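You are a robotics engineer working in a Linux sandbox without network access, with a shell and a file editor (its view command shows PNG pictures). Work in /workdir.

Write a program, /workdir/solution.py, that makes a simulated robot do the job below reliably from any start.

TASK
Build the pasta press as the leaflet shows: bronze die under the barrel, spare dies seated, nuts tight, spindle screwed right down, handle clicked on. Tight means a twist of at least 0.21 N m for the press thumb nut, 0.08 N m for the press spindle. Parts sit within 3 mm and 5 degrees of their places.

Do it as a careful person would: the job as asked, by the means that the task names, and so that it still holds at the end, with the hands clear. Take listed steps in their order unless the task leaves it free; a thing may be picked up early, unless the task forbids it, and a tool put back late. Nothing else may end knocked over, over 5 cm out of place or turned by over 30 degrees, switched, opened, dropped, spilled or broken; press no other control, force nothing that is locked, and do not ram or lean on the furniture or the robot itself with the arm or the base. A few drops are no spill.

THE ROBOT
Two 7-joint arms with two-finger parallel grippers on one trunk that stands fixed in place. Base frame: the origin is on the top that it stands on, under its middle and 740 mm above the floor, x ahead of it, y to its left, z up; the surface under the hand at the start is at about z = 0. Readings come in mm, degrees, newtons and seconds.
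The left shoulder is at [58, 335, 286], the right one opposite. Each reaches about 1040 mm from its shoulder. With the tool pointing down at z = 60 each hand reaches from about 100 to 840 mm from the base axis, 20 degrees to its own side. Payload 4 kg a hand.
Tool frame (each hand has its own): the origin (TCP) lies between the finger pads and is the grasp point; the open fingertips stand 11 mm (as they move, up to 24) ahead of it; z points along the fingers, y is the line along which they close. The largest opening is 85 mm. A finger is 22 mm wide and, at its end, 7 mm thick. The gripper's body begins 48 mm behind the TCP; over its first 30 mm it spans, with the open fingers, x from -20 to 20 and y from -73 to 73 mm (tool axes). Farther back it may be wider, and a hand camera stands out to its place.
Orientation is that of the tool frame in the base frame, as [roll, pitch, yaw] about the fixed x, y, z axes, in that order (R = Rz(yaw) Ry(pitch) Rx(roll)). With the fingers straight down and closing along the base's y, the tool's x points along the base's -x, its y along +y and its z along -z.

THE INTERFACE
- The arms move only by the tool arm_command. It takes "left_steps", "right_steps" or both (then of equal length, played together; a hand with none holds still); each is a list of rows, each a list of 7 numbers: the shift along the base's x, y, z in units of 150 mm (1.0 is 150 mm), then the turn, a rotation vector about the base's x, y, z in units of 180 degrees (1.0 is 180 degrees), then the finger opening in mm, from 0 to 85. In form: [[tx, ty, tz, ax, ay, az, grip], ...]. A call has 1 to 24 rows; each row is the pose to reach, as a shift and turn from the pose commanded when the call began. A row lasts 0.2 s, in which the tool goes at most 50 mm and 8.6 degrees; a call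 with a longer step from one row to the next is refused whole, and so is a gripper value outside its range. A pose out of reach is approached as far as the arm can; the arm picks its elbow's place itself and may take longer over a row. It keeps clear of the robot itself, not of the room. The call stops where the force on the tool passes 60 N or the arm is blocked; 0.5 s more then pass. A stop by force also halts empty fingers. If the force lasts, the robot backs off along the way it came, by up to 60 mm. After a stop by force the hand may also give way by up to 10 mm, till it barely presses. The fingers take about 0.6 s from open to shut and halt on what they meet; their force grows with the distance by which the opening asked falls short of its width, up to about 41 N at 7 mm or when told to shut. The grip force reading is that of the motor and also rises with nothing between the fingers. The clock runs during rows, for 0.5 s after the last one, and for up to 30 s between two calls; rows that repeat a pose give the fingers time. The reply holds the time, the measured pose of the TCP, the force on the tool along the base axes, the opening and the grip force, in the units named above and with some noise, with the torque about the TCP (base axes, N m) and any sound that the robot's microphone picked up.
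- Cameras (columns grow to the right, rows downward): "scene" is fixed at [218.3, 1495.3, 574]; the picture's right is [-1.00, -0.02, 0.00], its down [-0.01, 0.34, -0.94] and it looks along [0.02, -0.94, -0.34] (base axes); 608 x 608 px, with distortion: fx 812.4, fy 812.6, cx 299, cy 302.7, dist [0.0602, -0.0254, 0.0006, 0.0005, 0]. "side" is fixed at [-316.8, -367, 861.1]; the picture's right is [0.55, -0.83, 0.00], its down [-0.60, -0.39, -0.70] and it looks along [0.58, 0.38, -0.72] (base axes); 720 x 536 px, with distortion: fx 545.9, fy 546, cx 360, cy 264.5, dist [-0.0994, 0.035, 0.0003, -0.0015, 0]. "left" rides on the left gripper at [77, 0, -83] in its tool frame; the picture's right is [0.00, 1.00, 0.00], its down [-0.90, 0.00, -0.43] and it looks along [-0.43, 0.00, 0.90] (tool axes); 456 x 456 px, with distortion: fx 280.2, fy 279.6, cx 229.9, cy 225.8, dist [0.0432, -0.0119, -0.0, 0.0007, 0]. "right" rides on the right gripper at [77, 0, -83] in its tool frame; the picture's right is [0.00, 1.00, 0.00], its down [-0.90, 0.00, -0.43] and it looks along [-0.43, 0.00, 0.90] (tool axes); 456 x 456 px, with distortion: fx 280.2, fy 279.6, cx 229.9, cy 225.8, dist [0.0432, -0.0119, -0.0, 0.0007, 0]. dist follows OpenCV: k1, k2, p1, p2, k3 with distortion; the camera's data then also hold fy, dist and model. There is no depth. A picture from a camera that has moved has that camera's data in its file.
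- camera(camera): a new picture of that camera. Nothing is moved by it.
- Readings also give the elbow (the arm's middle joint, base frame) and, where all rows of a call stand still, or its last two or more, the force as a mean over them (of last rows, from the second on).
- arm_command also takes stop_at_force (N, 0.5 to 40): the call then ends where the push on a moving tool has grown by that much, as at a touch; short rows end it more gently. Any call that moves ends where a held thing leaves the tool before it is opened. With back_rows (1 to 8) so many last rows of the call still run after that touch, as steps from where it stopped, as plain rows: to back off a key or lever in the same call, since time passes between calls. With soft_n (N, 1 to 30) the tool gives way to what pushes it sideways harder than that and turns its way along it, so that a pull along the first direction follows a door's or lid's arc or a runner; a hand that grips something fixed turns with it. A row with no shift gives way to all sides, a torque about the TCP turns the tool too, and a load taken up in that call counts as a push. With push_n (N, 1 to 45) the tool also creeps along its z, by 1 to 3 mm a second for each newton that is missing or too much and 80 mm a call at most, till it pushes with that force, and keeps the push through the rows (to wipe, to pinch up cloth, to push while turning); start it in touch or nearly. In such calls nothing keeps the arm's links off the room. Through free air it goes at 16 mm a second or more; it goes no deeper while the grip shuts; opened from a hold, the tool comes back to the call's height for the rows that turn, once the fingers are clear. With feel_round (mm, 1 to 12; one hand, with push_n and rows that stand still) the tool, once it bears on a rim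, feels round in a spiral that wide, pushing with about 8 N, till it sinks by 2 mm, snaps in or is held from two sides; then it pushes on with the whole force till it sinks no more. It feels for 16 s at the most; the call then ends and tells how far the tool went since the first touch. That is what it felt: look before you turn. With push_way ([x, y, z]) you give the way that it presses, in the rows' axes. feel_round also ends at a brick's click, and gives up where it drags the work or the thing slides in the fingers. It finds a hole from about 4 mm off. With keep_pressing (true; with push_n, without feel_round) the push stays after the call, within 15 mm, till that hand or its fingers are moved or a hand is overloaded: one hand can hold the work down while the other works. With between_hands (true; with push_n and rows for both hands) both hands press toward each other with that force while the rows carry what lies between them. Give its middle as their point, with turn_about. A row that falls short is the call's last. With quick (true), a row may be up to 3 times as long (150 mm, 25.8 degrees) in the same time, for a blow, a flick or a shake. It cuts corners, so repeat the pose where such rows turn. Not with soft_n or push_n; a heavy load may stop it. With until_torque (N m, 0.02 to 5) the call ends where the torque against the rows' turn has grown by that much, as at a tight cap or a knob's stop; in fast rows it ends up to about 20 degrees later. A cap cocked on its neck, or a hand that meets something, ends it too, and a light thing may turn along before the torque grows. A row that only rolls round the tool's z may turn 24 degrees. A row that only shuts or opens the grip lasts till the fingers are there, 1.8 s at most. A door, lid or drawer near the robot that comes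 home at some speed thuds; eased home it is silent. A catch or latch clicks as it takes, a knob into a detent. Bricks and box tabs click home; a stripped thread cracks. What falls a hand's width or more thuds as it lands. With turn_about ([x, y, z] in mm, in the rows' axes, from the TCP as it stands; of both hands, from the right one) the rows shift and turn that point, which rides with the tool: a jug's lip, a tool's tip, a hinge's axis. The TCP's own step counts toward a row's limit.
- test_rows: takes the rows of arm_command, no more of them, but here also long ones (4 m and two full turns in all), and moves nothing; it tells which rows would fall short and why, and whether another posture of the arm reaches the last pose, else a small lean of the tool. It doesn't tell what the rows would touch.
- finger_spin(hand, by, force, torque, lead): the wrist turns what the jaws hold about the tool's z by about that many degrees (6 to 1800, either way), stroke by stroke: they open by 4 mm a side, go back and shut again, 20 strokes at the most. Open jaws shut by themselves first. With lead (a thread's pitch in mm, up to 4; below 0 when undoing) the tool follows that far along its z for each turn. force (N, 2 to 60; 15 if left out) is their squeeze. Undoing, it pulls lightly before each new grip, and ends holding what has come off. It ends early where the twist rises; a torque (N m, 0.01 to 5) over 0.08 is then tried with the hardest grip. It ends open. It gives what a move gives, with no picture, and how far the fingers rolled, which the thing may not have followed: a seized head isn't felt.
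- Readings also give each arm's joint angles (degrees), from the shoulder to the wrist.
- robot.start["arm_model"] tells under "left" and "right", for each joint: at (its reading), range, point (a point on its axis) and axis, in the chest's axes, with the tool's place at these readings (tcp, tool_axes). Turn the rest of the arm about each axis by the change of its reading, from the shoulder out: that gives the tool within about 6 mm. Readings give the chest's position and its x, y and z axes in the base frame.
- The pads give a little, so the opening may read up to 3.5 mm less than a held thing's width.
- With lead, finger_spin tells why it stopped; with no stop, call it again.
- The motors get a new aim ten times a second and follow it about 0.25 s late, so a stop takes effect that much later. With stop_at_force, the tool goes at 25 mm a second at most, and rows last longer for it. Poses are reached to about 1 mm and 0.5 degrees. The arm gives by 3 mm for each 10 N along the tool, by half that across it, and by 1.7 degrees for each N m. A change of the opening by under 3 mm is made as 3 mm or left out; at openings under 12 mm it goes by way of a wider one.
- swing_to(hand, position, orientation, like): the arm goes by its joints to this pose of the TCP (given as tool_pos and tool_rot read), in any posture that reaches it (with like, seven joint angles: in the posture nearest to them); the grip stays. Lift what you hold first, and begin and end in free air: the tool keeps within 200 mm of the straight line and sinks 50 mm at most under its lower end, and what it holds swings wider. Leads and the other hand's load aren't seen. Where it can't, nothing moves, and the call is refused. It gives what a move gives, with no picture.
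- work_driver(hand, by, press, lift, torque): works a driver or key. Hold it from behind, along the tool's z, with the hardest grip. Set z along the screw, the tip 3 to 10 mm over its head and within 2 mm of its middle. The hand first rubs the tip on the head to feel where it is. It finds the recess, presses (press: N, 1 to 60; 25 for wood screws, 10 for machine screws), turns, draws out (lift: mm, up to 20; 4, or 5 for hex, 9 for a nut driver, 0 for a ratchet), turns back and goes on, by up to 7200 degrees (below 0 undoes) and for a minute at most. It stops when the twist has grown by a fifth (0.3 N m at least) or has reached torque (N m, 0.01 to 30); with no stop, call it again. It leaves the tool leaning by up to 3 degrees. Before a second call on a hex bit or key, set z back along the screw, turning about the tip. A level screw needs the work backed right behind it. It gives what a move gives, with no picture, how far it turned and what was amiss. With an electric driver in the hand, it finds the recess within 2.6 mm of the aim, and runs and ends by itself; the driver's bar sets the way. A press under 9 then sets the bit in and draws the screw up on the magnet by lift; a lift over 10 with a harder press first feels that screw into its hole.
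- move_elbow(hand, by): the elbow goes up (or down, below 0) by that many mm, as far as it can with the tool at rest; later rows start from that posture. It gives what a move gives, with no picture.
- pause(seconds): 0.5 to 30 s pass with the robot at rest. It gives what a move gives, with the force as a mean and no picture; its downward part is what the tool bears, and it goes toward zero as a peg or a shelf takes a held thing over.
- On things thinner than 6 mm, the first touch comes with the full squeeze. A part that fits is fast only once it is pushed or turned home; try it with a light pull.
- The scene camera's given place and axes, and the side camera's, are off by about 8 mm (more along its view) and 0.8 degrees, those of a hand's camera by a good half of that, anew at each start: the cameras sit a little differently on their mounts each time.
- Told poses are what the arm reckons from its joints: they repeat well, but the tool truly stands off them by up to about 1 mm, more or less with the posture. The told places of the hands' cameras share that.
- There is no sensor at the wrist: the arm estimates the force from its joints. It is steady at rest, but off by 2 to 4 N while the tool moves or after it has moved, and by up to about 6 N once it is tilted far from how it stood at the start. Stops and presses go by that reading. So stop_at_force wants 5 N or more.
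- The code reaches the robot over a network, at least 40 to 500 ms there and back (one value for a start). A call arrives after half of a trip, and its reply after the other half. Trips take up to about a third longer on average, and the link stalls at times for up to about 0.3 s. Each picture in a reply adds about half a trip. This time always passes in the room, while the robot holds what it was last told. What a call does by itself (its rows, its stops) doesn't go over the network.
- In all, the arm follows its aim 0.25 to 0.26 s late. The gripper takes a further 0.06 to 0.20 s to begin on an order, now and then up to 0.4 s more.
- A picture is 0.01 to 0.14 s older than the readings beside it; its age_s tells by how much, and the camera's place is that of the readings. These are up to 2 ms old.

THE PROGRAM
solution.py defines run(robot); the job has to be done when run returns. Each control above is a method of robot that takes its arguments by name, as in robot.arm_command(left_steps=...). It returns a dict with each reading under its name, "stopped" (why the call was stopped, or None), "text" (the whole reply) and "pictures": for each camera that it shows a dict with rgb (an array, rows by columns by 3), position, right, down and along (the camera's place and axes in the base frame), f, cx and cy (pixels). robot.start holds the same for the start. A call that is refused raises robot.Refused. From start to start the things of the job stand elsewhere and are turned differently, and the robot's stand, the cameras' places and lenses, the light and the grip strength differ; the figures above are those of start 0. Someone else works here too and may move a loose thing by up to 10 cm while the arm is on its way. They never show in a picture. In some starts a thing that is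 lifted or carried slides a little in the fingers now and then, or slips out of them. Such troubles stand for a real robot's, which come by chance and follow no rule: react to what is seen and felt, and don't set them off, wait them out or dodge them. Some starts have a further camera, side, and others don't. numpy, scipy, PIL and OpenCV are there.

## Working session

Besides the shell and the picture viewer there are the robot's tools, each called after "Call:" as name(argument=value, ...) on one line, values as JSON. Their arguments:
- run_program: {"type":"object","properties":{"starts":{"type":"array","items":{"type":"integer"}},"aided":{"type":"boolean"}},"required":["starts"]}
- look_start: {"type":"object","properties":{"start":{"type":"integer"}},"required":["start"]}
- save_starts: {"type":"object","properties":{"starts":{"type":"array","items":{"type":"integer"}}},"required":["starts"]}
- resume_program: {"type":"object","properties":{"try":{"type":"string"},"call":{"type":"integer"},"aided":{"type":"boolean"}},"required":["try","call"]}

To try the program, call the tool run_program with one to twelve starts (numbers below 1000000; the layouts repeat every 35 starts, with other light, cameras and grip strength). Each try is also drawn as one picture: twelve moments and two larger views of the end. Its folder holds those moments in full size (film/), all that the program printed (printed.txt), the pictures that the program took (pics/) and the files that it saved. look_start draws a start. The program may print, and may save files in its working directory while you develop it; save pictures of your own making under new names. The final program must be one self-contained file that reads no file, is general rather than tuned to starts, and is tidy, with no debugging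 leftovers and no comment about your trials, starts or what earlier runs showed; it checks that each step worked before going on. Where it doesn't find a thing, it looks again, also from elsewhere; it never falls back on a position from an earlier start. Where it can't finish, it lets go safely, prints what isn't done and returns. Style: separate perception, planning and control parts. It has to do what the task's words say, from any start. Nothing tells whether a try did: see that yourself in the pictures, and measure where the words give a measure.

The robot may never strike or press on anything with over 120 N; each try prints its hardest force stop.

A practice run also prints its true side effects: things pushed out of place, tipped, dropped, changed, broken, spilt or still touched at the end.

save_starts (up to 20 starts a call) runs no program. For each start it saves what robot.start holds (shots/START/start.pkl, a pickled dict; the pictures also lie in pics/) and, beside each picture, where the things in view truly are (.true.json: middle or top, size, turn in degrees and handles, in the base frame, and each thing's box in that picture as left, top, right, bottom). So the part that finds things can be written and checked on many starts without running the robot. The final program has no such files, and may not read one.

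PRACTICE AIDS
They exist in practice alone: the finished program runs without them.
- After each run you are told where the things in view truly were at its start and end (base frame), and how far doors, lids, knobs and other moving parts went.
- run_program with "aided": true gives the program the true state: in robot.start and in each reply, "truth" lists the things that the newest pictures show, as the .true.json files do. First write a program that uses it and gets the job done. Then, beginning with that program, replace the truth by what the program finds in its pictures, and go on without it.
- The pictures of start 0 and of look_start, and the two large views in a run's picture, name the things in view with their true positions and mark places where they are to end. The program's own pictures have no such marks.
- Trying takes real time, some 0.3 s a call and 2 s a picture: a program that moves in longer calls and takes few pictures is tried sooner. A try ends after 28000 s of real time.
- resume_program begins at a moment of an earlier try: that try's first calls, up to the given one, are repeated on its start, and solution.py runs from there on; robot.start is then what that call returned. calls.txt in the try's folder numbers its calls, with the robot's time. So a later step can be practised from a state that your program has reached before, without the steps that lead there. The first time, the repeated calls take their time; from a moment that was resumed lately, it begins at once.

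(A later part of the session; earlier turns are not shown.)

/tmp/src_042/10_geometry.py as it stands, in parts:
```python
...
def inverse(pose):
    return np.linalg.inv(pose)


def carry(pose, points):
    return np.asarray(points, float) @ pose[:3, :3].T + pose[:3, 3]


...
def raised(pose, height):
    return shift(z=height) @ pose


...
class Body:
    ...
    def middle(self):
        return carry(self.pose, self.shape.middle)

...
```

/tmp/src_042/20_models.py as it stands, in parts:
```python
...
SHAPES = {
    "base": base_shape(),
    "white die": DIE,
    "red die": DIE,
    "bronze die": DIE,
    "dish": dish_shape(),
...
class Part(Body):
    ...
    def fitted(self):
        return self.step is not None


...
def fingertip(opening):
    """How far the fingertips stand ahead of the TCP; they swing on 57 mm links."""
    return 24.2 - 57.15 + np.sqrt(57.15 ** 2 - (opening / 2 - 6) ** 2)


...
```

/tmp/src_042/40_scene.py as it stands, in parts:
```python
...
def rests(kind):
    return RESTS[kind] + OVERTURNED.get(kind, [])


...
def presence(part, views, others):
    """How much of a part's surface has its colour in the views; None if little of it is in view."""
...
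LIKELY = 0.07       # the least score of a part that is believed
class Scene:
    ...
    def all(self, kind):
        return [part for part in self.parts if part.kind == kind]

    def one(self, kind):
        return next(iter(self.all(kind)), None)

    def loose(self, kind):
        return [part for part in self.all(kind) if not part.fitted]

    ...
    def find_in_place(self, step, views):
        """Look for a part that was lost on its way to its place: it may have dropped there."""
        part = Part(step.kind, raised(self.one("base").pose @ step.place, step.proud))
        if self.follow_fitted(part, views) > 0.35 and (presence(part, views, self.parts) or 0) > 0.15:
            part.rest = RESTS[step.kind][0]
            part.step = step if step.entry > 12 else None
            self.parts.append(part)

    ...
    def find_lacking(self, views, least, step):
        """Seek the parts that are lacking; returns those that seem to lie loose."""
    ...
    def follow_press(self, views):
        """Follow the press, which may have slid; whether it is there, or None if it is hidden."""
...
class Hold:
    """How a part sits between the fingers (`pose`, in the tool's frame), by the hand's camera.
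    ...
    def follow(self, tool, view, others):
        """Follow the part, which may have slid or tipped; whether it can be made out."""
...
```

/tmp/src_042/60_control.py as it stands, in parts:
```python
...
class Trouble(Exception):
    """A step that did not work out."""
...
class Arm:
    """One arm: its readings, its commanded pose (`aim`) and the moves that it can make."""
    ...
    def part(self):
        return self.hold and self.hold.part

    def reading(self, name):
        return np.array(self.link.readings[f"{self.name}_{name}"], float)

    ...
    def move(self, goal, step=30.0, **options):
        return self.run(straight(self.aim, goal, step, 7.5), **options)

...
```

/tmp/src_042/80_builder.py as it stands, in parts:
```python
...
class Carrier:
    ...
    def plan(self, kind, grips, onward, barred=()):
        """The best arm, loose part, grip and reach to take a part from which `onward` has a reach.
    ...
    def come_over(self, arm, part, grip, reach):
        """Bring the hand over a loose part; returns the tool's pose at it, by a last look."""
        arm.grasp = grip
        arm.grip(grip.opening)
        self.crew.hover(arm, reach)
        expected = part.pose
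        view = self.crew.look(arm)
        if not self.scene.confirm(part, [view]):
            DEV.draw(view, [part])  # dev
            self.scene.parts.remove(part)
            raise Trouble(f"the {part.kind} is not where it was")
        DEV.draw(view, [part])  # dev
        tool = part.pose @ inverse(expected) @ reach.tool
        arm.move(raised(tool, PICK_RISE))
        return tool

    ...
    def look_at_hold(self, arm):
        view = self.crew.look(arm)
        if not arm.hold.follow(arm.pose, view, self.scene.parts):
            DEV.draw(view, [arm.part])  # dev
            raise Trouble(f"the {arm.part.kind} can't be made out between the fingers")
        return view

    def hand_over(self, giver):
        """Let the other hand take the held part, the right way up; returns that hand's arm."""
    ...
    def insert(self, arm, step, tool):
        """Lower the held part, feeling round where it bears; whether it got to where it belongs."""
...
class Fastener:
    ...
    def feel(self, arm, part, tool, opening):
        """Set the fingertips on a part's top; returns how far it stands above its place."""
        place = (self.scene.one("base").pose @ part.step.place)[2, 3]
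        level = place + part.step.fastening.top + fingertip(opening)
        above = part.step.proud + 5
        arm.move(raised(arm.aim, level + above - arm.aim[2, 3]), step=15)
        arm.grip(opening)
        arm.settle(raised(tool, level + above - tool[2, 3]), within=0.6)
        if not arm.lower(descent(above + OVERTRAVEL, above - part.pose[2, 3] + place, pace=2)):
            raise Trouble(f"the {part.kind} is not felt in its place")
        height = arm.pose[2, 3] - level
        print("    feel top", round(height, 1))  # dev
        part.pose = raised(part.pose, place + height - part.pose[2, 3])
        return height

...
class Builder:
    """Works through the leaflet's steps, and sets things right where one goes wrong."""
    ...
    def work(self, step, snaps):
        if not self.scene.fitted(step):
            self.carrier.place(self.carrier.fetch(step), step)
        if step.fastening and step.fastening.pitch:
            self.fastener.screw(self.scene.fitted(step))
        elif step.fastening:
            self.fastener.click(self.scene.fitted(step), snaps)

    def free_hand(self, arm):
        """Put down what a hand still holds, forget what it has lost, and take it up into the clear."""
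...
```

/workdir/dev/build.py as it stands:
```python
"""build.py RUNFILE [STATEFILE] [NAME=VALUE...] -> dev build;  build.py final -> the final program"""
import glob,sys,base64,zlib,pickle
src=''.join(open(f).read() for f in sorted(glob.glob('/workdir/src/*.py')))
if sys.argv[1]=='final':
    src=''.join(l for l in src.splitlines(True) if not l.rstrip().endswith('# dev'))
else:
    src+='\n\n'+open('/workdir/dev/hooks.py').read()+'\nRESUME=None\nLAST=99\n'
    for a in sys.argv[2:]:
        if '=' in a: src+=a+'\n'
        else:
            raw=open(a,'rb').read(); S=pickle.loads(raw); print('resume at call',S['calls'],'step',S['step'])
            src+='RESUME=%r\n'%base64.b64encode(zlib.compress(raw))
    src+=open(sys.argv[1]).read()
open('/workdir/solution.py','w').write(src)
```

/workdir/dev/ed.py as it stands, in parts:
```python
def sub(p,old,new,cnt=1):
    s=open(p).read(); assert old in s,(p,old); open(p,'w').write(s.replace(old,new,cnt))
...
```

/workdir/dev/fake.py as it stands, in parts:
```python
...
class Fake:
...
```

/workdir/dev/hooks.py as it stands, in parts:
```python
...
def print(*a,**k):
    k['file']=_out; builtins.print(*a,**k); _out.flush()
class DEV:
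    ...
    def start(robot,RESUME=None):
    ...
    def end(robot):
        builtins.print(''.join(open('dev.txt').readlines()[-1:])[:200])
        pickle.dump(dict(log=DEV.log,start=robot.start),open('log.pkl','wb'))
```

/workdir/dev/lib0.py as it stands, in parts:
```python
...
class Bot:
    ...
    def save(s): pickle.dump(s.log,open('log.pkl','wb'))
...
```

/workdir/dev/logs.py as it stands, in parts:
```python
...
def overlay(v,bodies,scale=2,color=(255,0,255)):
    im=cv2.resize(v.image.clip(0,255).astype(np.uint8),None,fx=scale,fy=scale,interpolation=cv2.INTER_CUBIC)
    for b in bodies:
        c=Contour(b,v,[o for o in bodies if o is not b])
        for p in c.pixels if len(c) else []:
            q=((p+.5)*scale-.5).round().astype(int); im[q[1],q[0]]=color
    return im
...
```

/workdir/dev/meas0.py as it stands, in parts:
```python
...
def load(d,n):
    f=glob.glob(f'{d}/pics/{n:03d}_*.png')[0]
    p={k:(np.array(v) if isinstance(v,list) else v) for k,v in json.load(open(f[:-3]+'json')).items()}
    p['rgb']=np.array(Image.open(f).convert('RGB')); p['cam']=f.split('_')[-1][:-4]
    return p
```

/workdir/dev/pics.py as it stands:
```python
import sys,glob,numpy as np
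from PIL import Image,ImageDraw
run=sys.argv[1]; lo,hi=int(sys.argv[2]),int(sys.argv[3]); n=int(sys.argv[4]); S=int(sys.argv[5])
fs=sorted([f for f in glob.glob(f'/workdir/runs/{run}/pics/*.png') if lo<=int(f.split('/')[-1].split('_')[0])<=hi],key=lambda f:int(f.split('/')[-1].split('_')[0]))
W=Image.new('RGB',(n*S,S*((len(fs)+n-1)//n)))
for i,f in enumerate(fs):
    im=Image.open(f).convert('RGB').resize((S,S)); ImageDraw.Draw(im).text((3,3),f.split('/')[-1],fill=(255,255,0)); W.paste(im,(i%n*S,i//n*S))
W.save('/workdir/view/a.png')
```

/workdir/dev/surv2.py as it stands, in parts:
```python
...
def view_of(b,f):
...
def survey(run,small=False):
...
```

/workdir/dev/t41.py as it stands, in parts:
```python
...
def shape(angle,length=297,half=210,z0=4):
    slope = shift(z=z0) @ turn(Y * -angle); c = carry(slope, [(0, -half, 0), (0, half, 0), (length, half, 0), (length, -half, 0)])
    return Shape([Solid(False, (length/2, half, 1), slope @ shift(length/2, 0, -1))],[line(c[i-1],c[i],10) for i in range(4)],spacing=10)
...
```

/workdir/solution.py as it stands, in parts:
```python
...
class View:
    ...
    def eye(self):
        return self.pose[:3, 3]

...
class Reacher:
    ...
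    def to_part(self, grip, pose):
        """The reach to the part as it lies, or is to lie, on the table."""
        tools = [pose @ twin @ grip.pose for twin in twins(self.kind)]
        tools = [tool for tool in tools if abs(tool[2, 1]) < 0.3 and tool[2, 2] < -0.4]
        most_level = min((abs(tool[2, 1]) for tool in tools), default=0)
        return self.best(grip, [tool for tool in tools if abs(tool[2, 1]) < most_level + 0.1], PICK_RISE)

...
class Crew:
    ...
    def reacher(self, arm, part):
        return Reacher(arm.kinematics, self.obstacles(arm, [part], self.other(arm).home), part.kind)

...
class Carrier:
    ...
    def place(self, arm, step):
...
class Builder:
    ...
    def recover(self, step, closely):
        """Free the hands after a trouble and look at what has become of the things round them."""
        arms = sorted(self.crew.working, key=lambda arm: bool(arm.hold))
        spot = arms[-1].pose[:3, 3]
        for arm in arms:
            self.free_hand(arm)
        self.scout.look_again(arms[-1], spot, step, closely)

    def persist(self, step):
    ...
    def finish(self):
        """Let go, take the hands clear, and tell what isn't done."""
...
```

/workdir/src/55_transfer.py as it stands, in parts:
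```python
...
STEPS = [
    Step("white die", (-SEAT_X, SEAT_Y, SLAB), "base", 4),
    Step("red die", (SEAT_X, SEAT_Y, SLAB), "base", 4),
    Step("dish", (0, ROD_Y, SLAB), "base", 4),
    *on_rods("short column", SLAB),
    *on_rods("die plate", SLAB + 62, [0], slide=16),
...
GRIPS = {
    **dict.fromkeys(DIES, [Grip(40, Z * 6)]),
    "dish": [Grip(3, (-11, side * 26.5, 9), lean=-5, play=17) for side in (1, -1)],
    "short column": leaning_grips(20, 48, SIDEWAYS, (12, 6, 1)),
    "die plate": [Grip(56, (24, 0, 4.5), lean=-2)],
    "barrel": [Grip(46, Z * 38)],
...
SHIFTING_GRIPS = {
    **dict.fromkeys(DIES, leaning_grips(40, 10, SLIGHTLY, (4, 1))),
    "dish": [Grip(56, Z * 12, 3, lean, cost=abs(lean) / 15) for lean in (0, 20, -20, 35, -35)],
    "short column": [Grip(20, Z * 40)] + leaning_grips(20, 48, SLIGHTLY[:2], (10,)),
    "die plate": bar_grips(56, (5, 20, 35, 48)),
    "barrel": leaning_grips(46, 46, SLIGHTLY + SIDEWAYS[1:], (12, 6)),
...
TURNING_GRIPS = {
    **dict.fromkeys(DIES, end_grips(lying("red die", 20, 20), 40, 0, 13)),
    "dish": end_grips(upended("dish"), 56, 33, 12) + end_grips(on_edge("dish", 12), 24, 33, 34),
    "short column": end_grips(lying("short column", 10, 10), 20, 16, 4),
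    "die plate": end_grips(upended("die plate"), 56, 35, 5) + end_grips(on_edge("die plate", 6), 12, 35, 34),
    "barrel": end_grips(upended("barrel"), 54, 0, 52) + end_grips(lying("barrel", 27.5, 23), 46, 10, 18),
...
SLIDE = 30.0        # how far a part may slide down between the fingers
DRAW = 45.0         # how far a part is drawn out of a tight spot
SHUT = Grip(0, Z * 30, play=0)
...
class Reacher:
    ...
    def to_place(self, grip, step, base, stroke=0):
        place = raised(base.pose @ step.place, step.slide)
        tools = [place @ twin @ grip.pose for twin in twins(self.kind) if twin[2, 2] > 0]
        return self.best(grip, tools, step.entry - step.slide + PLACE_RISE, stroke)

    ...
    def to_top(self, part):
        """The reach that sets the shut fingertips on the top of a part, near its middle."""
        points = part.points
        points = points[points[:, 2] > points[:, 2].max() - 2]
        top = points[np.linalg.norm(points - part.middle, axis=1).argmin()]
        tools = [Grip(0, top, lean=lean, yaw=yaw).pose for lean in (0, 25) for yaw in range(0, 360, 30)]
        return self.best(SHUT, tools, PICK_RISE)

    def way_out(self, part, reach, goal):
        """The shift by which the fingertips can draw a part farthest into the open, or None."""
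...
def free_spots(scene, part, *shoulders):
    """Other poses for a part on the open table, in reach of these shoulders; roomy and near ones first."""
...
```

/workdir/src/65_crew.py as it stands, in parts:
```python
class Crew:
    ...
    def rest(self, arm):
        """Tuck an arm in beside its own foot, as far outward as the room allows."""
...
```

```bash
cd /workdir; cat > dev/sx.py <<'EOF'
# surveyed scene of a final-build run, cached; with the first K steps fitted
exec(open('/workdir/dev/surv2.py').read().split("if __name__==")[0])
def scene_of(RUN,K=0):
    C='/tmp/sx_%s.pkl'%RUN; s=int(RUN.split('start')[1])
    if not os.path.exists(C):
        with contextlib.redirect_stdout(io.StringIO()): b,views=survey(RUN,True)
        pickle.dump(([(a.mount.correction,a.mount.wood) for a in b.crew.arms],DEV.parts(b.scene),b.scene.right_wall,b.scene.far_wall),open(C,'wb'))
    M,parts,rw,fw=pickle.load(open(C,'rb'))
    b=Builder(Fake(s)); DEV.crew=b.crew; sc=b.scene; sc.right_wall,sc.far_wall=rw,fw
    for a,m in zip(b.crew.arms,M): a.mount.correction,a.mount.wood=m
    for k,pose,_,r in parts:
        p=Part(k,pose); p.rest=None if r is None else rests(k)[r]; sc.parts.append(p)
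    for st in STEPS[:K]:
        p=sc.loose(st.kind)[0]; p.pose=sc.one('base').pose@st.place; p.step=st
    def V(n,gap=None):
        f=glob.glob(f'/workdir/runs/{RUN}/pics/{n:03d}_*.png')[0]
        if gap is not None: b.crew.link.robot.r[f[:-4].split('_')[-1]+'_finger_gap']=gap
        return view_of(b,f)
    return b,V
EOF
cat > dev/t54.py <<'EOF'
exec(open('/workdir/dev/sx.py').read())
b,V=scene_of('042_start149',13); sc=b.scene
v=V(632,28); p=sc.loose('nut')[0]; p.pose=v.tool@inverse(GRIPS['nut'][0].pose)
h=Hold(p,v.tool,v,sc.parts); ims=[overlay(v,[p],1,(255,0,255))]
for n in (636,640,646,673,678):
    v=V(n,28); print(n,h.follow(v.tool,v,sc.parts),h.pose[:3,3].round(1),presence(p,[v],sc.parts)); ims.append(overlay(v,[p],1,(255,0,255)))
Image.fromarray(np.vstack([np.hstack(ims[:3]),np.hstack(ims[3:])])).save('/workdir/view/a.png')
sc.parts.remove(p)
for ns in ((703,),(708,),(721,724,727)):
    vs=[V(n,42) for n in ns]; sc.follow_press(vs); sc.find_in_place(STEPS[13],vs); print(ns,len(sc.all('nut')))
    if len(sc.all('nut'))>1: sc.parts.pop()
print(sc.find_lacking(vs,2*LIKELY,STEPS[13]))
EOF
python3 dev/t54.py; sed -n 1,128p src/30_camera.py
```

```text
    hold 0.72 [-0.4 -0.   0. ] bias [ 0.3  0.  -0.3] [ 0.   0.4 -0. ] 
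    held 0.18 search 0.25 search 0.28 search 0.27 search 0.4 of 0.72 [ -6.8  -0.3 -25.2] [0.  9.3 0. ] SLID 
636 True [-7.1 -0.4  1.5] 1.0
    held 0.38 search 0.69 of 0.72 [  7.9   0.3 -12.9] [ -0.  -10.8  -0. ] SLID 
640 True [  0.8  -0.1 -11.5] 0.9866666793823242
    held 0.71 of 0.72 [ 1.  -0.  -0.8] [ 0.   1.5 -0. ] SLID 
646 True [  1.8  -0.1 -12.2] 0.9949473142623901
    held 0.42 search 0.48 of 0.72 [-2.1 -0.4 -1.1] [ 0.  -6.8 -0. ] SLID 
673 True [ -0.4  -0.4 -13.4] 0.9530212879180908
    held 0.49 of 0.72 [ 0.4 -0.1 -0.3] [ 0.   0.4 -0. ] 
678 True [ -0.4  -0.4 -13.4] 0.9521276354789734
    q 0.48 536    press [-1.4 -0.8] -0.7 
    fitted nut 0.17 66 [-0.3 -0.4] 0.0  0.25925925374031067
(703,) 1
    q 0.62 543    press [-0.6 -0.5] -0.36 
    fitted nut 0.2 86 [1.4 0.1] -0.0  0.17007595300674438
(708,) 1
    q 0.56 2182    press [0.1 0.8] -0.1 
    fitted nut 0.09 258 [0.1 0.3] -0.0  0.138809934258461
(721, 724, 727) 1
    fitted nut 0.09 258 [0.1 0.3] -0.0  0.138809934258461
    found [('nut', array([552., -16.,   8.]), 0.53, '')] lacks []
[<__main__.Part object at 0x7f3373b2c0d0>]


# ======================================================================================
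# Perception: pictures, and fitting shapes to their edges
# ======================================================================================

def tints(colours):
    """How warm, how green and how bright colours are, on a log scale."""
    red, green, blue = np.moveaxis(np.log(colours + np.float32(4)), -1, 0)
    return red - blue, green - (red + blue) / 2, (red + green + blue) / 3


def ramp(values, zero, one):
    return np.clip((values - zero) / (one - zero), 0, 1)


def looks_of(image, wood):
    """How much each pixel looks like each of the kit's materials, judged against the wood."""
    warm, green, bright = (a - b for a, b in zip(tints(image), tints(wood)))
    wooden = ((np.abs(warm) < 0.2) & (np.abs(green) < 0.05)).astype(np.float32)
    around = [cv2.blur(layer, (61, 61)) for layer in (wooden * bright, wooden)]
    bright = bright - around[0] / (around[1] + 0.01)
    red = ramp(green, -0.15, -0.25)
    grey = ramp(warm, -0.22, -0.42) * ramp(green, 0.06, 0.02) * (1 - red)
    return {"green": ramp(green, 0.0, 0.07) * ramp(warm, -0.45, -0.65),
            "brass": ramp(green, 0.05, 0.12) * ramp(warm, -0.62, -0.42),
            "red": red,
            "brown": ramp(green - 0.09 * warm, -0.025, -0.06) * ramp(bright, 0.3, 0.1) * (1 - red),
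            "grey": grey,
            "steel": grey * ramp(bright, -0.25, 0.0),
            "white": grey * ramp(bright, 0.1, 0.35),
            "black": grey * ramp(bright, -0.05, -0.25),
            "pale": ramp(warm, -0.22, -0.42)}


class Mount:
    """How a hand's camera truly sits, as a correction of its told pose, and how it shows wood."""

    def __init__(self, picture):
        self.correction = np.eye(4)
        upper = picture["rgb"][:260].reshape(-1, 3).astype(np.float32)
        warm = tints(upper)[0]
        self.wood = np.median(upper[np.abs(warm - np.percentile(warm, 80)) < 0.15], axis=0)


class View:
    """One picture of a hand camera, with the bodies of the robot that may stand in its way."""

    def __init__(self, picture, mount, robot):
        axes = np.array([picture["right"], picture["down"], picture["along"]], float).T
        self.told = shift(*picture["position"])
        self.told[:3, :3] = Rotation.from_matrix(axes).as_matrix()
        self.mount = mount
        self.robot = robot
        self.image = cv2.GaussianBlur(picture["rgb"].astype(np.float32), (0, 0), 0.7)
        self.size = np.array(self.image.shape[1::-1])
        self.lens = np.array([[picture["f"], 0, picture["cx"]],
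                              [0, picture.get("fy", picture["f"]), picture["cy"]], [0, 0, 1]])
        self.distortion = np.array(picture.get("dist", np.zeros(5)), float)

    @property
    def pose(self):
        return self.told @ self.mount.correction

    @property
    def eye(self):
        return self.pose[:3, 3]

    def looks(self):
        return {look: (250 * layer).astype(np.uint8)
                for look, layer in looks_of(self.image, self.mount.wood).items()}

    def project(self, points):
        local = carry(inverse(self.pose), points)
        depth = np.maximum(local[..., 2], 1e-3)
        x, y = (np.clip(local[..., i] / depth, -1.5, 1.5) for i in (0, 1))
        k1, k2, p1, p2, k3 = self.distortion
        r2 = x * x + y * y
        gain = 1 + r2 * (k1 + r2 * (k2 + r2 * k3))
        bent = np.stack([x * gain + 2 * p1 * x * y + p2 * (r2 + 2 * x * x),
                         y * gain + 2 * p2 * x * y + p1 * (r2 + 2 * y * y)], axis=-1)
        return bent * np.diag(self.lens)[:2] + self.lens[:2, 2]

    def inside(self, pixels, margin=2.0):
        return ((pixels > margin) & (pixels < self.size - 1 - margin)).all(axis=-1)

    def colours(self, pixels, image=None):
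        pixels = np.asarray(pixels, np.float32)
        grid = pixels.reshape(len(pixels), -1, 2)
        found = cv2.remap(self.image if image is None else image, grid, None,
                          cv2.INTER_LINEAR, borderMode=cv2.BORDER_REPLICATE)
        return found.reshape(pixels.shape[:-1] + found.shape[2:])

    def share(self, look, pixels):
        """How much pixels have a look, from 0 to 1."""
        return self.colours(pixels, self.looks[look]) / np.float32(250)

    def shows(self, points, others=()):
        """Which points are in the picture, hidden neither by the robot nor by other bodies."""
        shown = self.inside(self.project(points), 5.0)
        for other in (*self.robot, *others):
            if shown.any():
                shown[shown] = ~other.hides(self.eye, points[shown], 0.7)
        return shown

    def open_at(self, level, others=()):
        """A mask of the pixels that see down to a level, past the robot and other bodies."""
        mask = np.zeros(self.image.shape[:2], np.uint8)
        mask[3:-3, 3:-3] = 1
        for body in (*self.robot, *others):
            for skin in body.shape.skins:
                points = carry(body.pose, skin)
                points = points[(points[:, 2] > level - 3) & ((points - self.eye) @ self.pose[:3, 2] > 20)]
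                if len(points) > 2:
                    outline = cv2.convexHull(self.project(points).round().astype(np.int32))
                    cv2.fillConvexPoly(mask, outline, 0)
                    cv2.polylines(mask, [outline], True, 0, 2 if body.shape.radius < 150 else 6)
        return mask.astype(np.float32)


class Contour:
    """The edge points of a body that a view should show, with their normals in the picture."""

    def __init__(self, body, view, others=()):
        eye = view.eye
        local, tangents = body.shape.contour(carry(inverse(body.pose), eye))
        points = carry(body.pose, local)
```

View /workdir/view/a.png

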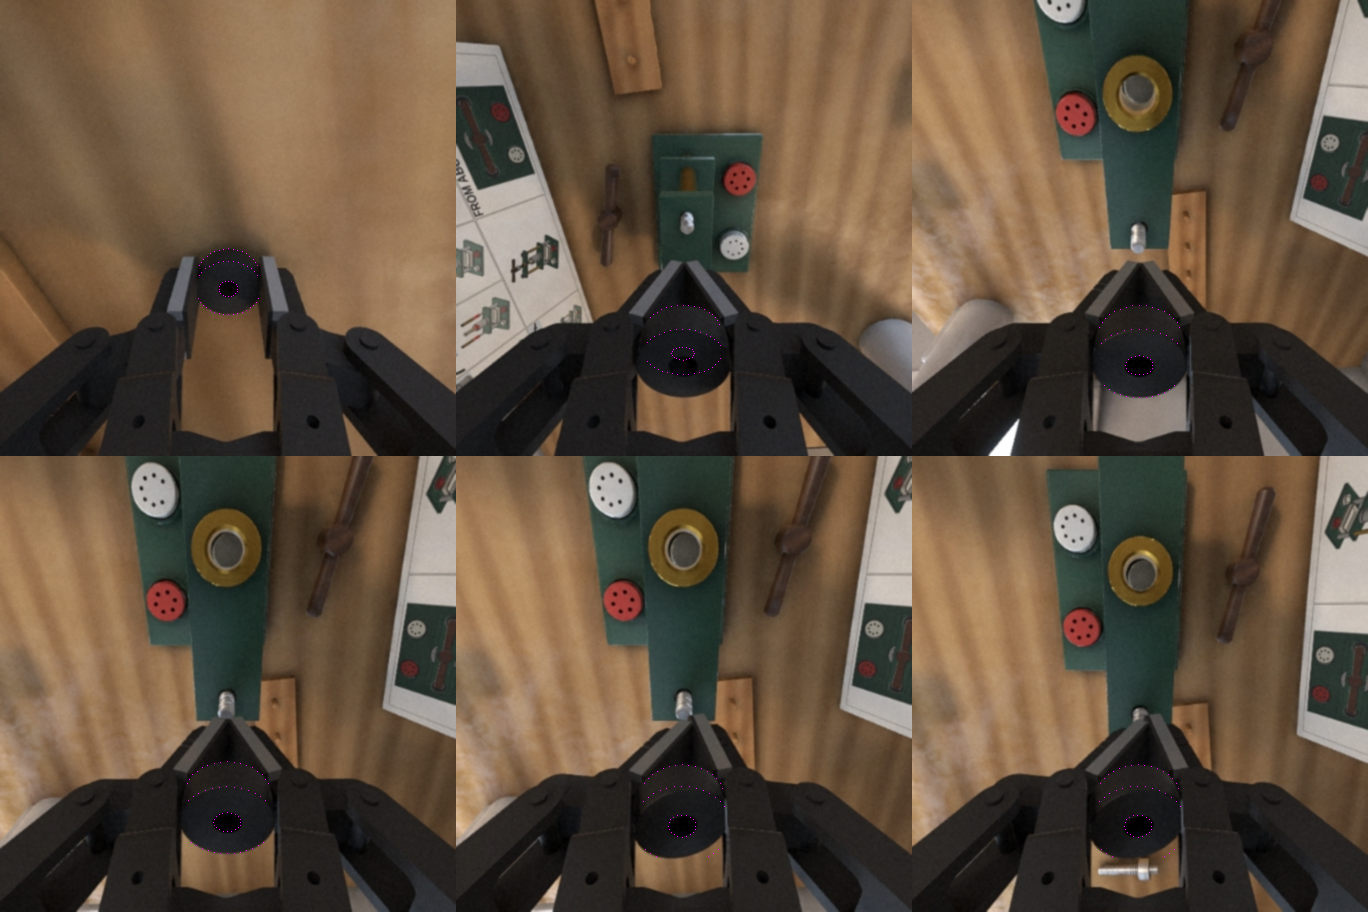

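```bash
cd /workdir; ls runs/042_start154/pics/*.png | sed 's/.*\///' | sort -n | tail -16 | tr '\n' ' '; N=$(ls runs/042_start154/pics/*.png | sed 's/.*\///' | sort -n | tail -16 | head -1 | cut -d_ -f1); python3 dev/pics.py 042_start154 $N 2000 6 300; cp view/a.png view/b.png; ls runs/042_start151/pics/*.png | sed 's/.*\///' | sort -n | tr '\n' ' '; python3 dev/pics.py 042_start151 290 390 6 300
```

```text
875_right.png 885_right.png 890_right.png 899_right.png 905_right.png 971_left.png 981_left.png 986_left.png 1003_left.png 1006_left.png 1009_left.png 1014_left.png 1024_left.png 1029_left.png 1040_left.png 1045_left.png 000_left.png 000_right.png 000_scene.png 000_side.png 007_left.png 010_left.png 015_left.png 018_left.png 023_right.png 027_right.png 031_right.png 035_right.png 039_right.png 043_right.png 047_right.png 051_right.png 057_left.png 061_left.png 065_left.png 069_left.png 078_left.png 089_left.png 095_left.png 107_left.png 116_left.png 126_left.png 138_left.png 148_left.png 154_left.png 166_left.png 173_left.png 183_left.png 190_left.png 201_left.png 208_left.png 219_left.png 223_left.png 239_left.png 247_left.png 258_left.png 264_left.png 278_left.png 287_right.png 300_right.png 303_right.png 306_right.png 310_right.png 313_right.png 316_right.png 319_right.png 324_right.png 334_right.png 339_right.png 353_right.png 363_left.png 372_left.png 378_left.png 390_left.png 396_left.png 406_left.png 413_left.png 424_left.png 430_left.png 440_left.png 446_left.png 458_left.png 464_right.png 475_right.png 479_right.png 492_right.png 497_right.png 507_right.png 512_right.png 524_right.png 529_right.png 539_right.png 545_right.png 557_right.png 566_left.png 577_left.png 582_left.png 593_left.png 598_left.png 674_left.png 685_left.png 689_left.png 700_left.png 705_left.png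 788_left.png 798_left.png 803_left.png 815_left.png 821_left.png 887_left.png 897_left.png 902_left.png 913_left.png 918_left.png 
```

View /workdir/view/b.png

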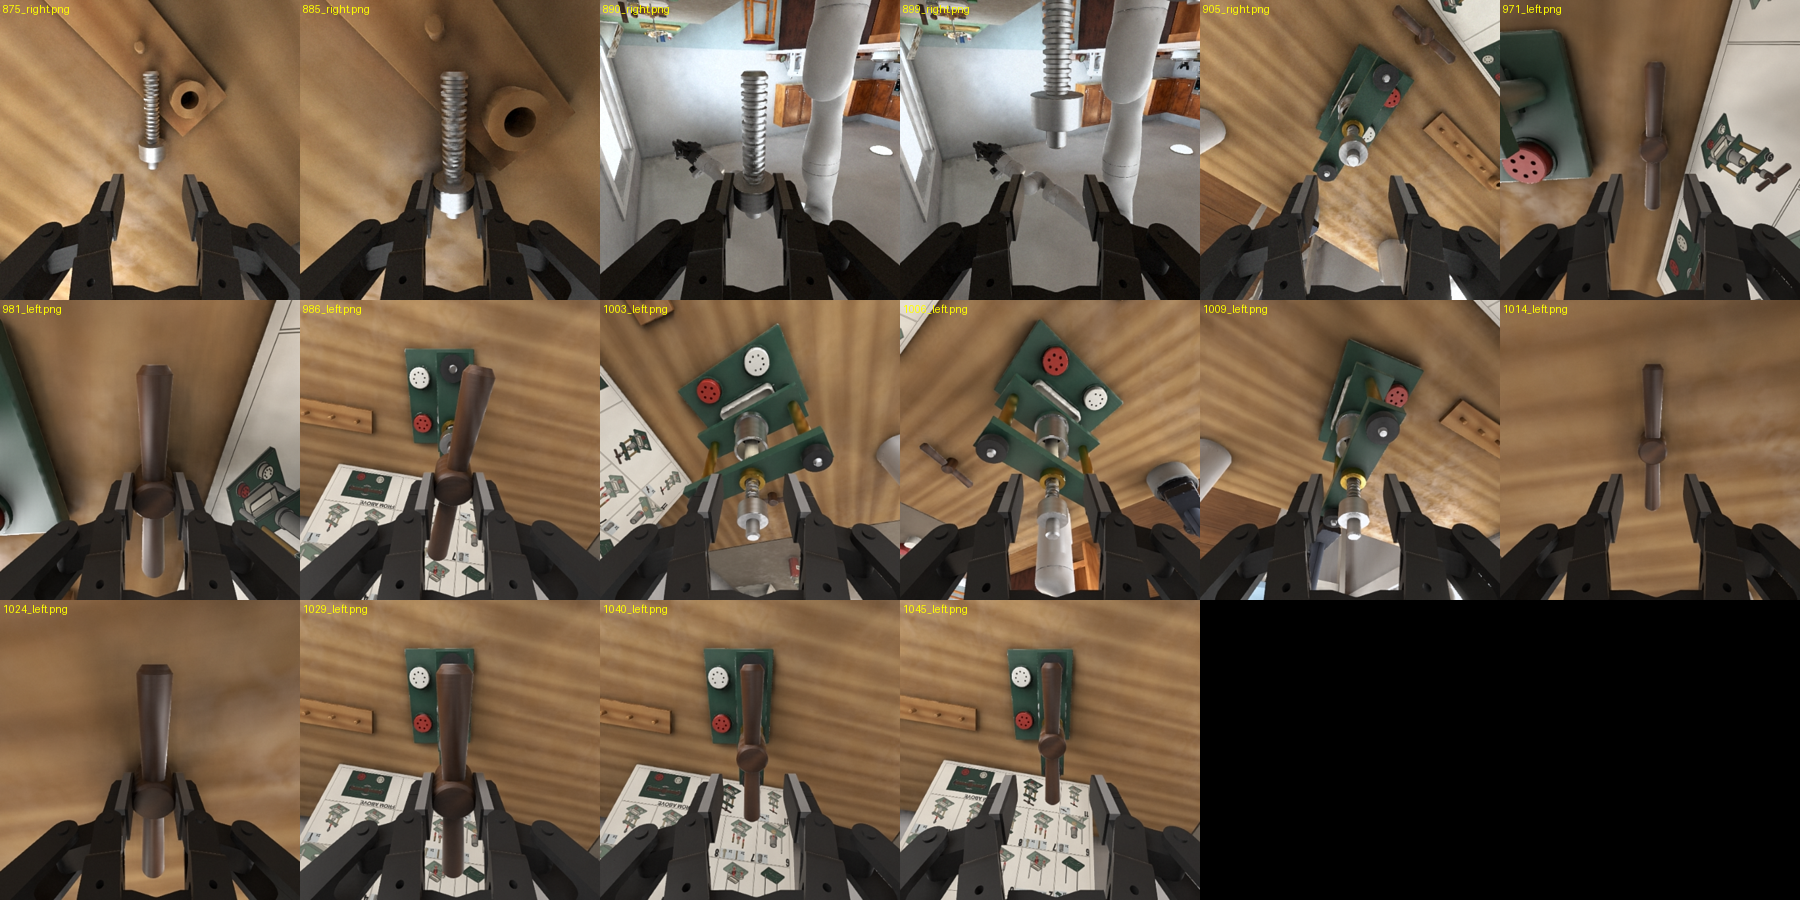

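View /workdir/view/a.png

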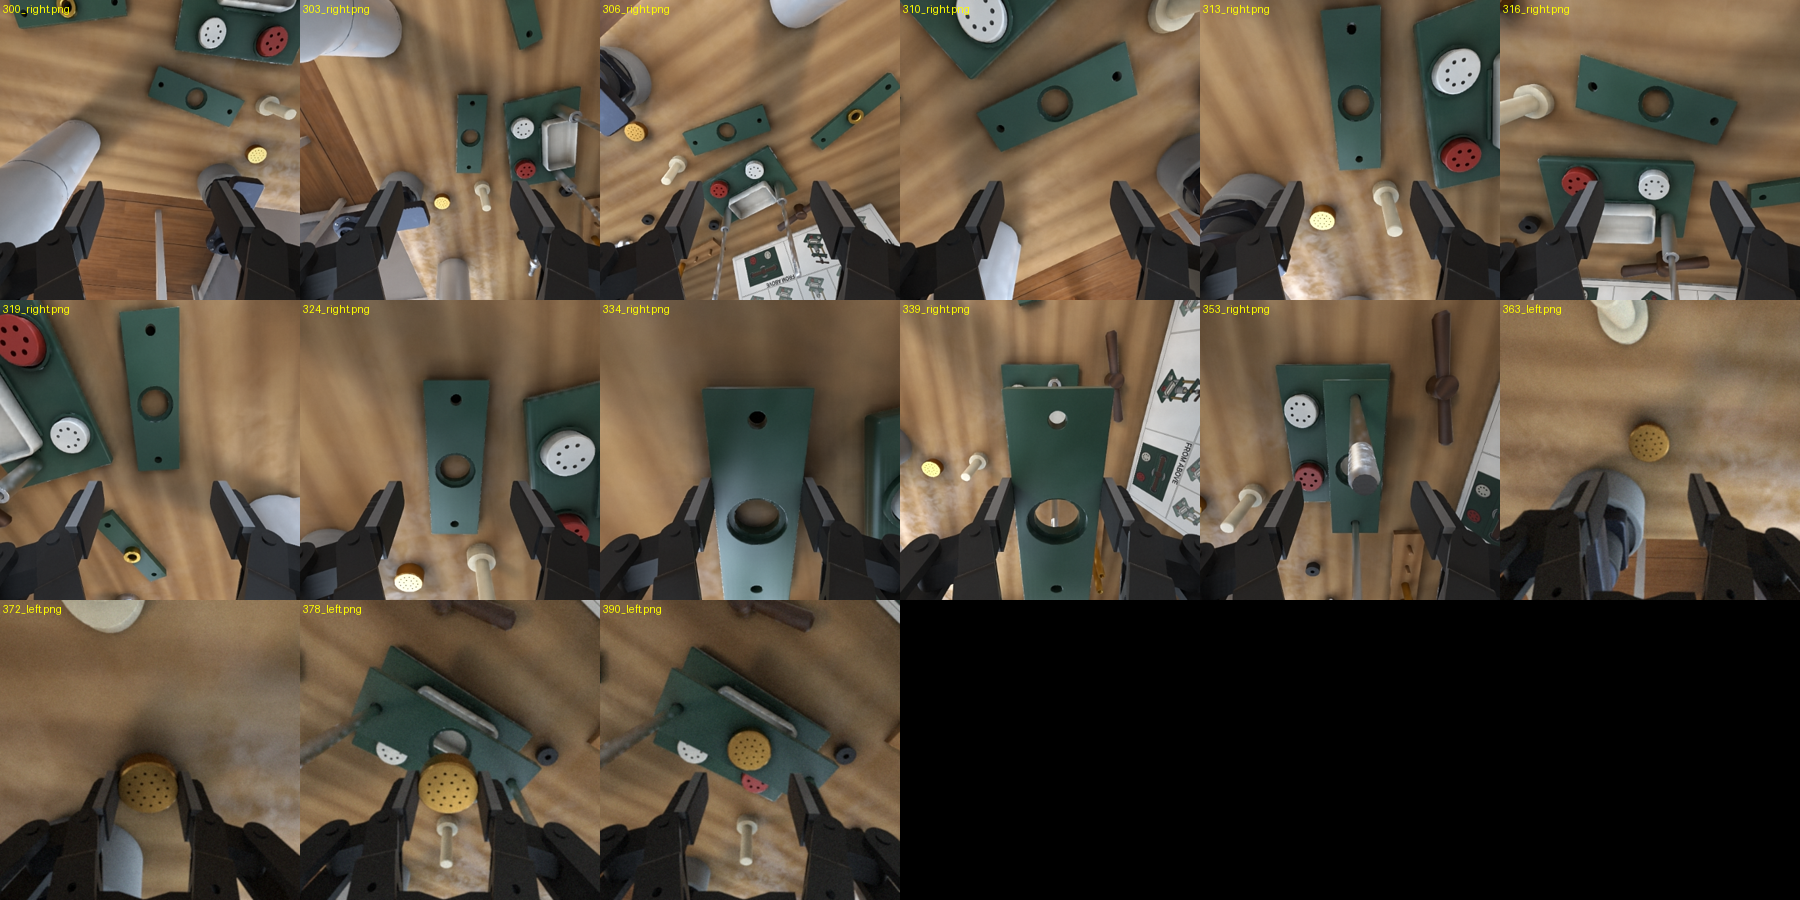

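```bash
cd /workdir; cat > /tmp/e6.py <<'EOF'
import sys; sys.path.insert(0,'/workdir/dev')
from ed import *
p='/workdir/src/80_builder.py'
sub(p,'''            raise Trouble(f"the {arm.part.kind} can't be made out between the fingers")
''','''            raise Trouble(f"the {arm.part.kind} can't be made out between the fingers")
        if carry(arm.hold.pose, arm.part.shape.points)[:, 2].max() < fingertip(arm.gap) - SUNK:
            raise Trouble(f"the {arm.part.kind} has slid in behind the fingertips")
''')
sub(p,'''            raise Trouble(f"the {part.kind} is not felt in its place")''','''            self.scene.parts.remove(part)
            raise Trouble(f"the {part.kind} is not felt in its place")''')
p='/workdir/src/55_transfer.py'
sub(p,'''DRAW = 45.0 ''','''SUNK = 8.0          # how far it may lie behind their tips
DRAW = 45.0 ''')
EOF
python3 /tmp/e6.py; cat > dev/t55.py <<'EOF'
exec(open('/workdir/dev/sx.py').read())
for name,G in (('grips',GRIPS),('shift',SHIFTING_GRIPS),('turn',TURNING_GRIPS)):
    print(name,{k:round(max(fingertip(g.width)-carry(inverse(g.pose),SHAPES[k].points)[:,2].max() for g in v),1) for k,v in G.items() if v})
b,V=scene_of('042_start149',12); sc=b.scene
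n1=min(sc.loose('nut'),key=lambda p:np.linalg.norm(p.middle[:2]-[344,-130])); n1.pose=sc.one('base').pose@STEPS[12].place; n1.step=STEPS[12]
print(n1.pose[:3,3],[p.middle for p in sc.loose('nut')])
for a in b.crew.arms: b.crew.rest(a)
b.crew.working={b.crew.left}
DEV.calls=580; os.chdir('/tmp'); DEV.save(b,13)
EOF
python3 dev/t55.py; sed -n '566,584p' runs/042_start149/calls.txt | tr '\n' ';'
```

```text
grips {'white die': np.float64(-6.0), 'red die': np.float64(-6.0), 'bronze die': np.float64(-6.0), 'dish': np.float64(-14.5), 'short column': np.float64(2.5), 'die plate': np.float64(-6.7), 'barrel': np.float64(-38.0), 'piston': np.float64(-58.0), 'long column': np.float64(-78.0), 'bridge': np.float64(-3.0), 'nut': np.float64(-3.0), 'spindle': np.float64(-4.0), 'handle': np.float64(-8.0)}
shift {'white die': np.float64(-10.6), 'red die': np.float64(-10.6), 'bronze die': np.float64(-10.6), 'dish': np.float64(-9.0), 'short column': np.float64(-36.8), 'die plate': np.float64(-11.1), 'barrel': np.float64(-15.0), 'piston': np.float64(-8.0), 'long column': np.float64(-1.6), 'bridge': np.float64(-36.0), 'nut': np.float64(-7.6), 'handle': np.float64(-15.5)}
turn {'white die': np.float64(-13.0), 'red die': np.float64(-13.0), 'bronze die': np.float64(-13.0), 'dish': np.float64(-12.0), 'short column': np.float64(-3.5), 'die plate': np.float64(-5.0), 'barrel': np.float64(-18.1), 'piston': np.float64(-8.1), 'long column': np.float64(-2.1), 'bridge': np.float64(-8.0), 'nut': np.float64(-2.0), 'spindle': np.float64(-4.0), 'handle': np.float64(-2.0)}
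[390.54283623 115.00889232 202.        ] [array([ 306.50285065, -242.16467198,    7.5       ])]
566 1128.7 s swing_to;567 1132.1 s swing_to;568 1134.4 s swing_to;569 1135.5 s pause;570 1135.6 s camera;571 1136.4 s arm_command;572 1139.6 s arm_command;573 1140.4 s arm_command;574 1141.2 s arm_command;575 1142.0 s arm_command;576 1142.7 s arm_command;577 1144.5 s arm_command;578 1145.7 s arm_command;579 1146.8 s pause;580 1146.8 s camera;581 1148.7 s arm_command;582 1151.0 s swing_to;583 1152.0 s pause;584 1152.1 s camera;
```

```bash
cd /workdir; grep -n "SUNK" src/*.py; grep -n -B2 "is not felt in its place" src/80_builder.py; ls -la /tmp/state13.pkl; cmp solution.py dev/snap/solution_042.py && echo "solution.py is still the build of run 042"; ls runs | tail -2
```

```text
src/55_transfer.py:150:SUNK = 8.0          # how far it may lie behind their tips
src/80_builder.py:147:        if carry(arm.hold.pose, arm.part.shape.points)[:, 2].max() < fingertip(arm.gap) - SUNK:
348-        if not arm.lower(descent(above + OVERTRAVEL, above - part.pose[2, 3] + place, pace=2)):
349-            self.scene.parts.remove(part)
350:            raise Trouble(f"the {part.kind} is not felt in its place")
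-rw-r--r-- 1 agent agent 8138 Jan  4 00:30 /tmp/state13.pkl
solution.py is still the build of run 042
042_start155
042_start156
```

```bash
cd /workdir; cat > dev/run_n.py <<'EOF'
def run(robot):
    b,first=DEV.start(robot,RESUME); st=STEPS[13]
    try:
        try:
            b.done=STEPS[:first]; a=b.crew.left; g=GRIPS['nut'][0]; p=b.scene.loose('nut')[0]
            a.opening=0.0; a.grasp=g; a.source=b.crew.reacher(a,p).to_part(g,p.pose),p.pose
            h=a.hold=Hold.__new__(Hold); h.part,h.pose,h.error,h.quality=p,inverse(g.pose),np.eye(4),0.72
            try: b.carrier.place(a,st)
            except Trouble as t: print('TROUBLE',t); b.recover(st,False)
            b.persist(st); b.done.append(st)
        except Trouble as t: print('Stopped:',t)
        b.finish()
    except Exception: traceback.print_exc(file=_out); traceback.print_exc(file=__import__('sys').stdout)
    finally: DEV.end(robot)
EOF
python3 dev/build.py dev/run_n.py /tmp/state13.pkl; python3 -m py_compile solution.py
```

```text
resume at call 580 step 13
```

Call:
resume_program(try="042_start149", call=584, aided=true)

```text
start 149: the program ran to its end; ended at 1544 s after 159 calls; force stops 0; side effects: none; picture: runs/044_start149/film.png
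truly, at the start (base frame, mm): pasta press base middle [357.0, 46.0, 110.0], turned -96.0 degrees; catch dish middle [438.0, 304.0, 12.0], turned 59.0 degrees; white die middle [198.0, -80.0, 8.0], turned -68.0 degrees; red die middle [202.0, -235.0, 8.0], turned -139.0 degrees; short press column middle [512.0, -62.0, 31.0], turned -8.0 degrees; long press column middle [425.0, -251.0, 60.0], turned -89.0 degrees; short press column middle [278.0, -325.0, 31.0], turned 145.0 degrees; long press column middle [426.0, -306.0, 60.0], turned -89.0 degrees; die plate middle [246.0, 300.0, 6.0], turned 84.0 degrees; bronze die middle [269.0, -121.0, 8.0], turned -28.0 degrees; press barrel middle [408.0, 421.0, 32.0], turned 131.0 degrees; press piston middle [526.0, -129.0, 38.0], turned 16.0 degrees; press bridge middle [322.0, 307.0, 11.0], turned -87.0 degrees; press thumb nut middle [344.0, -130.0, 8.0], turned 59.0 degrees; press thumb nut middle [306.0, -242.0, 8.0], turned 134.0 degrees; press spindle middle [315.0, -383.0, 12.0], turned -115.0 degrees
truly, at the end (base frame, mm): pasta press base middle [358.0, 46.0, 110.0], turned -96.0 degrees; catch dish middle [383.0, 43.0, 28.0], turned -96.0 degrees; white die middle [321.0, 99.0, 24.0], turned -104.0 degrees; red die middle [311.0, 2.0, 24.0], turned -174.0 degrees; short press column middle [374.0, -29.0, 47.0], turned -27.0 degrees; long press column middle [390.0, 115.0, 140.0], turned 128.0 degrees; short press column middle [390.0, 114.0, 47.0], turned -41.0 degrees; long press column middle [375.0, -28.0, 140.0], turned 97.0 degrees; die plate middle [383.0, 42.0, 84.0], turned 84.0 degrees; bronze die middle [383.0, 43.0, 92.0], turned -5.0 degrees; press barrel middle [384.0, 43.0, 122.0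], turned 169.0 degrees; press piston middle [385.0, 43.0, 137.0], turned 25.0 degrees; press bridge middle [383.0, 44.0, 201.0], turned -96.0 degrees; press thumb nut middle [390.0, 115.0, 209.0], turned 22.0 degrees; press thumb nut middle [375.0, -28.0, 209.0], turned 24.0 degrees; press spindle middle [315.0, -383.0, 12.0], turned -116.0 degrees
Not done: spindle, handle
```

```bash
cd /workdir; cut -c1-200 runs/044_start149/dev.txt; cat > dev/run_n2.py <<'EOF'
def run(robot):
    b,first=DEV.start(robot,RESUME); st=STEPS[13]
    try:
        try:
            b.done=STEPS[:first]; p=b.scene.loose('nut')[0]
            p.pose,p.step=raised(b.scene.one('base').pose@st.place,st.proud),st
            b.persist(st); b.done.append(st)
        except Trouble as t: print('Stopped:',t)
        b.finish()
    except Exception: traceback.print_exc(file=_out); traceback.print_exc(file=__import__('sys').stdout)
    finally: DEV.end(robot)
EOF
python3 dev/build.py final
```

```text
TROUBLE the nut has slipped out of the fingers
   recover left [374.7 -28.1 291.5] 0.0 t 1141.8 call 581
    q 0.6 2290    press [0.2 0.2] 0.08 err[1.2 0.3 0. ] yaw-0.1
    fitted nut 0.09 258 [-0.3 -0.3] -0.0 err[ -14.8 -143.2    8. ] 0.15004149079322815
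    found [('nut', array([344., -75.,  14.]), 0.49, 'err[0.6 0.6 1. ] tilt90')] lacks []
    anew [(2, 0, 10.3), (2, 0, 10.3), (2, 0, 6.3)] [343. -76.  14.] err[0.4 0.3 1. ] tilt90
STEP nut 1198.1 call 606
  plan left 28.7 cost 4.2 [  72.   71.    0.   42.   27.  109. -147.]
    confirm nut 0.59 0.96 [ 0.1 -0.8  0. ] err[ 0.3 -0.5  1. ] tilt90
    hold 0.71 [-0.  0. -0.] bias [-0.7 -0.   1.1] [-0.   0.4 -0. ] err[-0.2 -0.6  1. ] tilt90
  plan right 35.2 cost 0.0 [ 70.  30.   0. 111.   0.  39. -40.]
    confirm nut 0.93 0.89 [-0.4  0.3  0. ] err[ 0.6  0.3 -0.5]
    hold 0.77 [ 0.1 -0.1 -0. ] bias [-0.2  0.   0.7] [-0.   1.1  0. ] err[-0.5  0.3 -0.5]
    held 0.76 of 0.77 [-0.9 -0.1  0.7] [ 0.  -0.9  0. ] err[0.2 0.5 0.3] tilt1
    q 0.64 792    press [-0.1 -0.1] -0.05 err[1.1 0.2 0. ] yaw-0.1
    insert True above -0.1 [-0.6  0.1] [ 0.1 -1.6  1.1]
    q 0.6 985    press [ 0.  -0.3] 0.02 err[ 0.1 -0.1  0. ] yaw-0.1
    fitted nut 0.48 86 [-0.5  0. ] -0.0 err[-0.1 -0.4  0. ] 1.0
  fasten right 170 17.4 [44. 18.  0. 87.  0. 75. 40.]
    q 0.64 592    press [-0.1  0.3] 0.03 err[0.1 0.2 0. ] yaw-0.1
    fitted nut 0.63 87 [0.  0.3] -0.0 err[-0.1  0.3  0. ] 0.9787500500679016
    early stop 14.0
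    feel top 7.3
    STOP 728 finger_spin the twist at the wrist rose to the torque asked for
    tight at -0.3 t 1526.1
    feel top 0.2
Not done: spindle, handle
```

```bash
cd /workdir; cat > dev/t56.py <<'EOF'
exec(open('/workdir/dev/sx.py').read())
def setup():
    b,V=scene_of('042_start149',12); sc=b.scene
    n1=min(sc.loose('nut'),key=lambda p:np.linalg.norm(p.middle[:2]-[344,-130])); n1.pose=sc.one('base').pose@STEPS[12].place; n1.step=STEPS[12]
    return b,V,sc
Arm.settle=lambda s,goal,within=0: s.move(goal)
st=STEPS[13]; g=GRIPS['nut'][0]
# 1: the nut deep in the fingers
b,V,sc=setup(); a=b.crew.left; p=sc.loose('nut')[0]; fk=b.crew.link.robot
for x in b.crew.arms: b.crew.rest(x)
a.source=b.crew.reacher(a,p).to_part(g,p.pose),p.pose; b.crew.working={a}
v=V(632,28); p.pose=v.tool@inverse(g.pose); a.hold=Hold(p,v.tool,v,sc.parts); a.grasp=g; a.opening=0.0
b.crew.look=lambda arm:v; b.carrier.look_at_hold(a); print('good hold passes')
v=V(636,28); a.aim=a.pose
try: b.carrier.look_at_hold(a)
except Trouble as t: print('TROUBLE:',t)
Arm.gap=property(lambda s: s.grasp.width if getattr(s,'opening',1)==0 and s.grasp else float(s.reading('finger_gap')))
b.free_hand(a); print('put down at',p.middle.round(),'hold',a.hold)
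# 2: the nut believed on the rod, but lying on the table
b,V,sc=setup(); a=b.crew.left; p=sc.loose('nut')[0]
vs=[V(n,42) for n in (708,721,724,727)]
for x in b.crew.arms: x.aim=x.pose; b.crew.rest(x)
p.pose,p.step=raised(sc.one('base').pose@st.place,st.proud),st
b.crew.look=lambda arm:vs[0]; b.scout.circle=lambda *a,**k:vs[1:]; b.scout.inspect=lambda p:True
try: b.work(st,0)
except Trouble as t: print('TROUBLE:',t)
b.recover(st,False); print('fitted',sc.fitted(st),'loose',[q.middle.round() for q in sc.loose('nut')])
c=b.carrier
print('direct',bool(c.plan('nut',GRIPS['nut'],c.to_place(st))),'shift',bool(c.plan('nut',GRIPS['nut']+SHIFTING_GRIPS['nut'],c.to_free_spot)))
p=sc.loose('nut')[0]
for arm in b.crew.arms:
    R=b.crew.reacher(arm,p); spots=free_spots(sc,p,arm.kinematics.shoulder); reach=R.to_top(p); print('draw',arm.name,reach and R.way_out(p,reach,spots[0][:3,3]))
EOF
timeout 500 python3 dev/t56.py
```

```text
    hold 0.72 [-0.4 -0.   0. ] bias [ 0.3  0.  -0.3] [ 0.   0.4 -0. ] 
    held 0.72 of 0.72 [ 0.1  0.  -0.1] [-0.   0.2 -0. ] 
good hold passes
    held 0.18 search 0.25 search 0.28 search 0.27 search 0.4 of 0.72 [ -6.8  -0.3 -25.2] [0.  9.3 0. ] SLID 
TROUBLE: the nut has slid in behind the fingertips
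put down at [ 307. -242.    8.] hold None
  fasten left 170 17.4 [  48.   24.    0.   79.    0.   77. -132.]
    q 0.49 596    press [-1.5 -0.8] -0.42 
    fitted nut 0.21 87 [ 0.3 -0.6] -0.0  0.2083950787782669
TROUBLE: the nut is not felt in its place
   recover left [373.36380291 -29.62858135 234.16499364] 16.0 t 0.0 call 0
    q 0.56 2179    press [-0.3  0.4] -0.59 
    fitted nut 0.11 258 [0.  0.9] 0.0  0.15697520971298218
    found [('nut', array([552., -16.,   8.]), 0.53, '')] lacks []
fitted None loose [array([552., -16.,   8.])]
  plan left 36.4 cost 0.0 [ 35.  50.   0.  68.   0.  62. 145.]
  plan left 36.9 cost 0.0 [ 35.  50.   0.  68.   0.  62. 145.]
direct True shift True
draw left [-22.5         38.97114317   0.        ]
draw right [-22.5        -38.97114317   0.        ]
```

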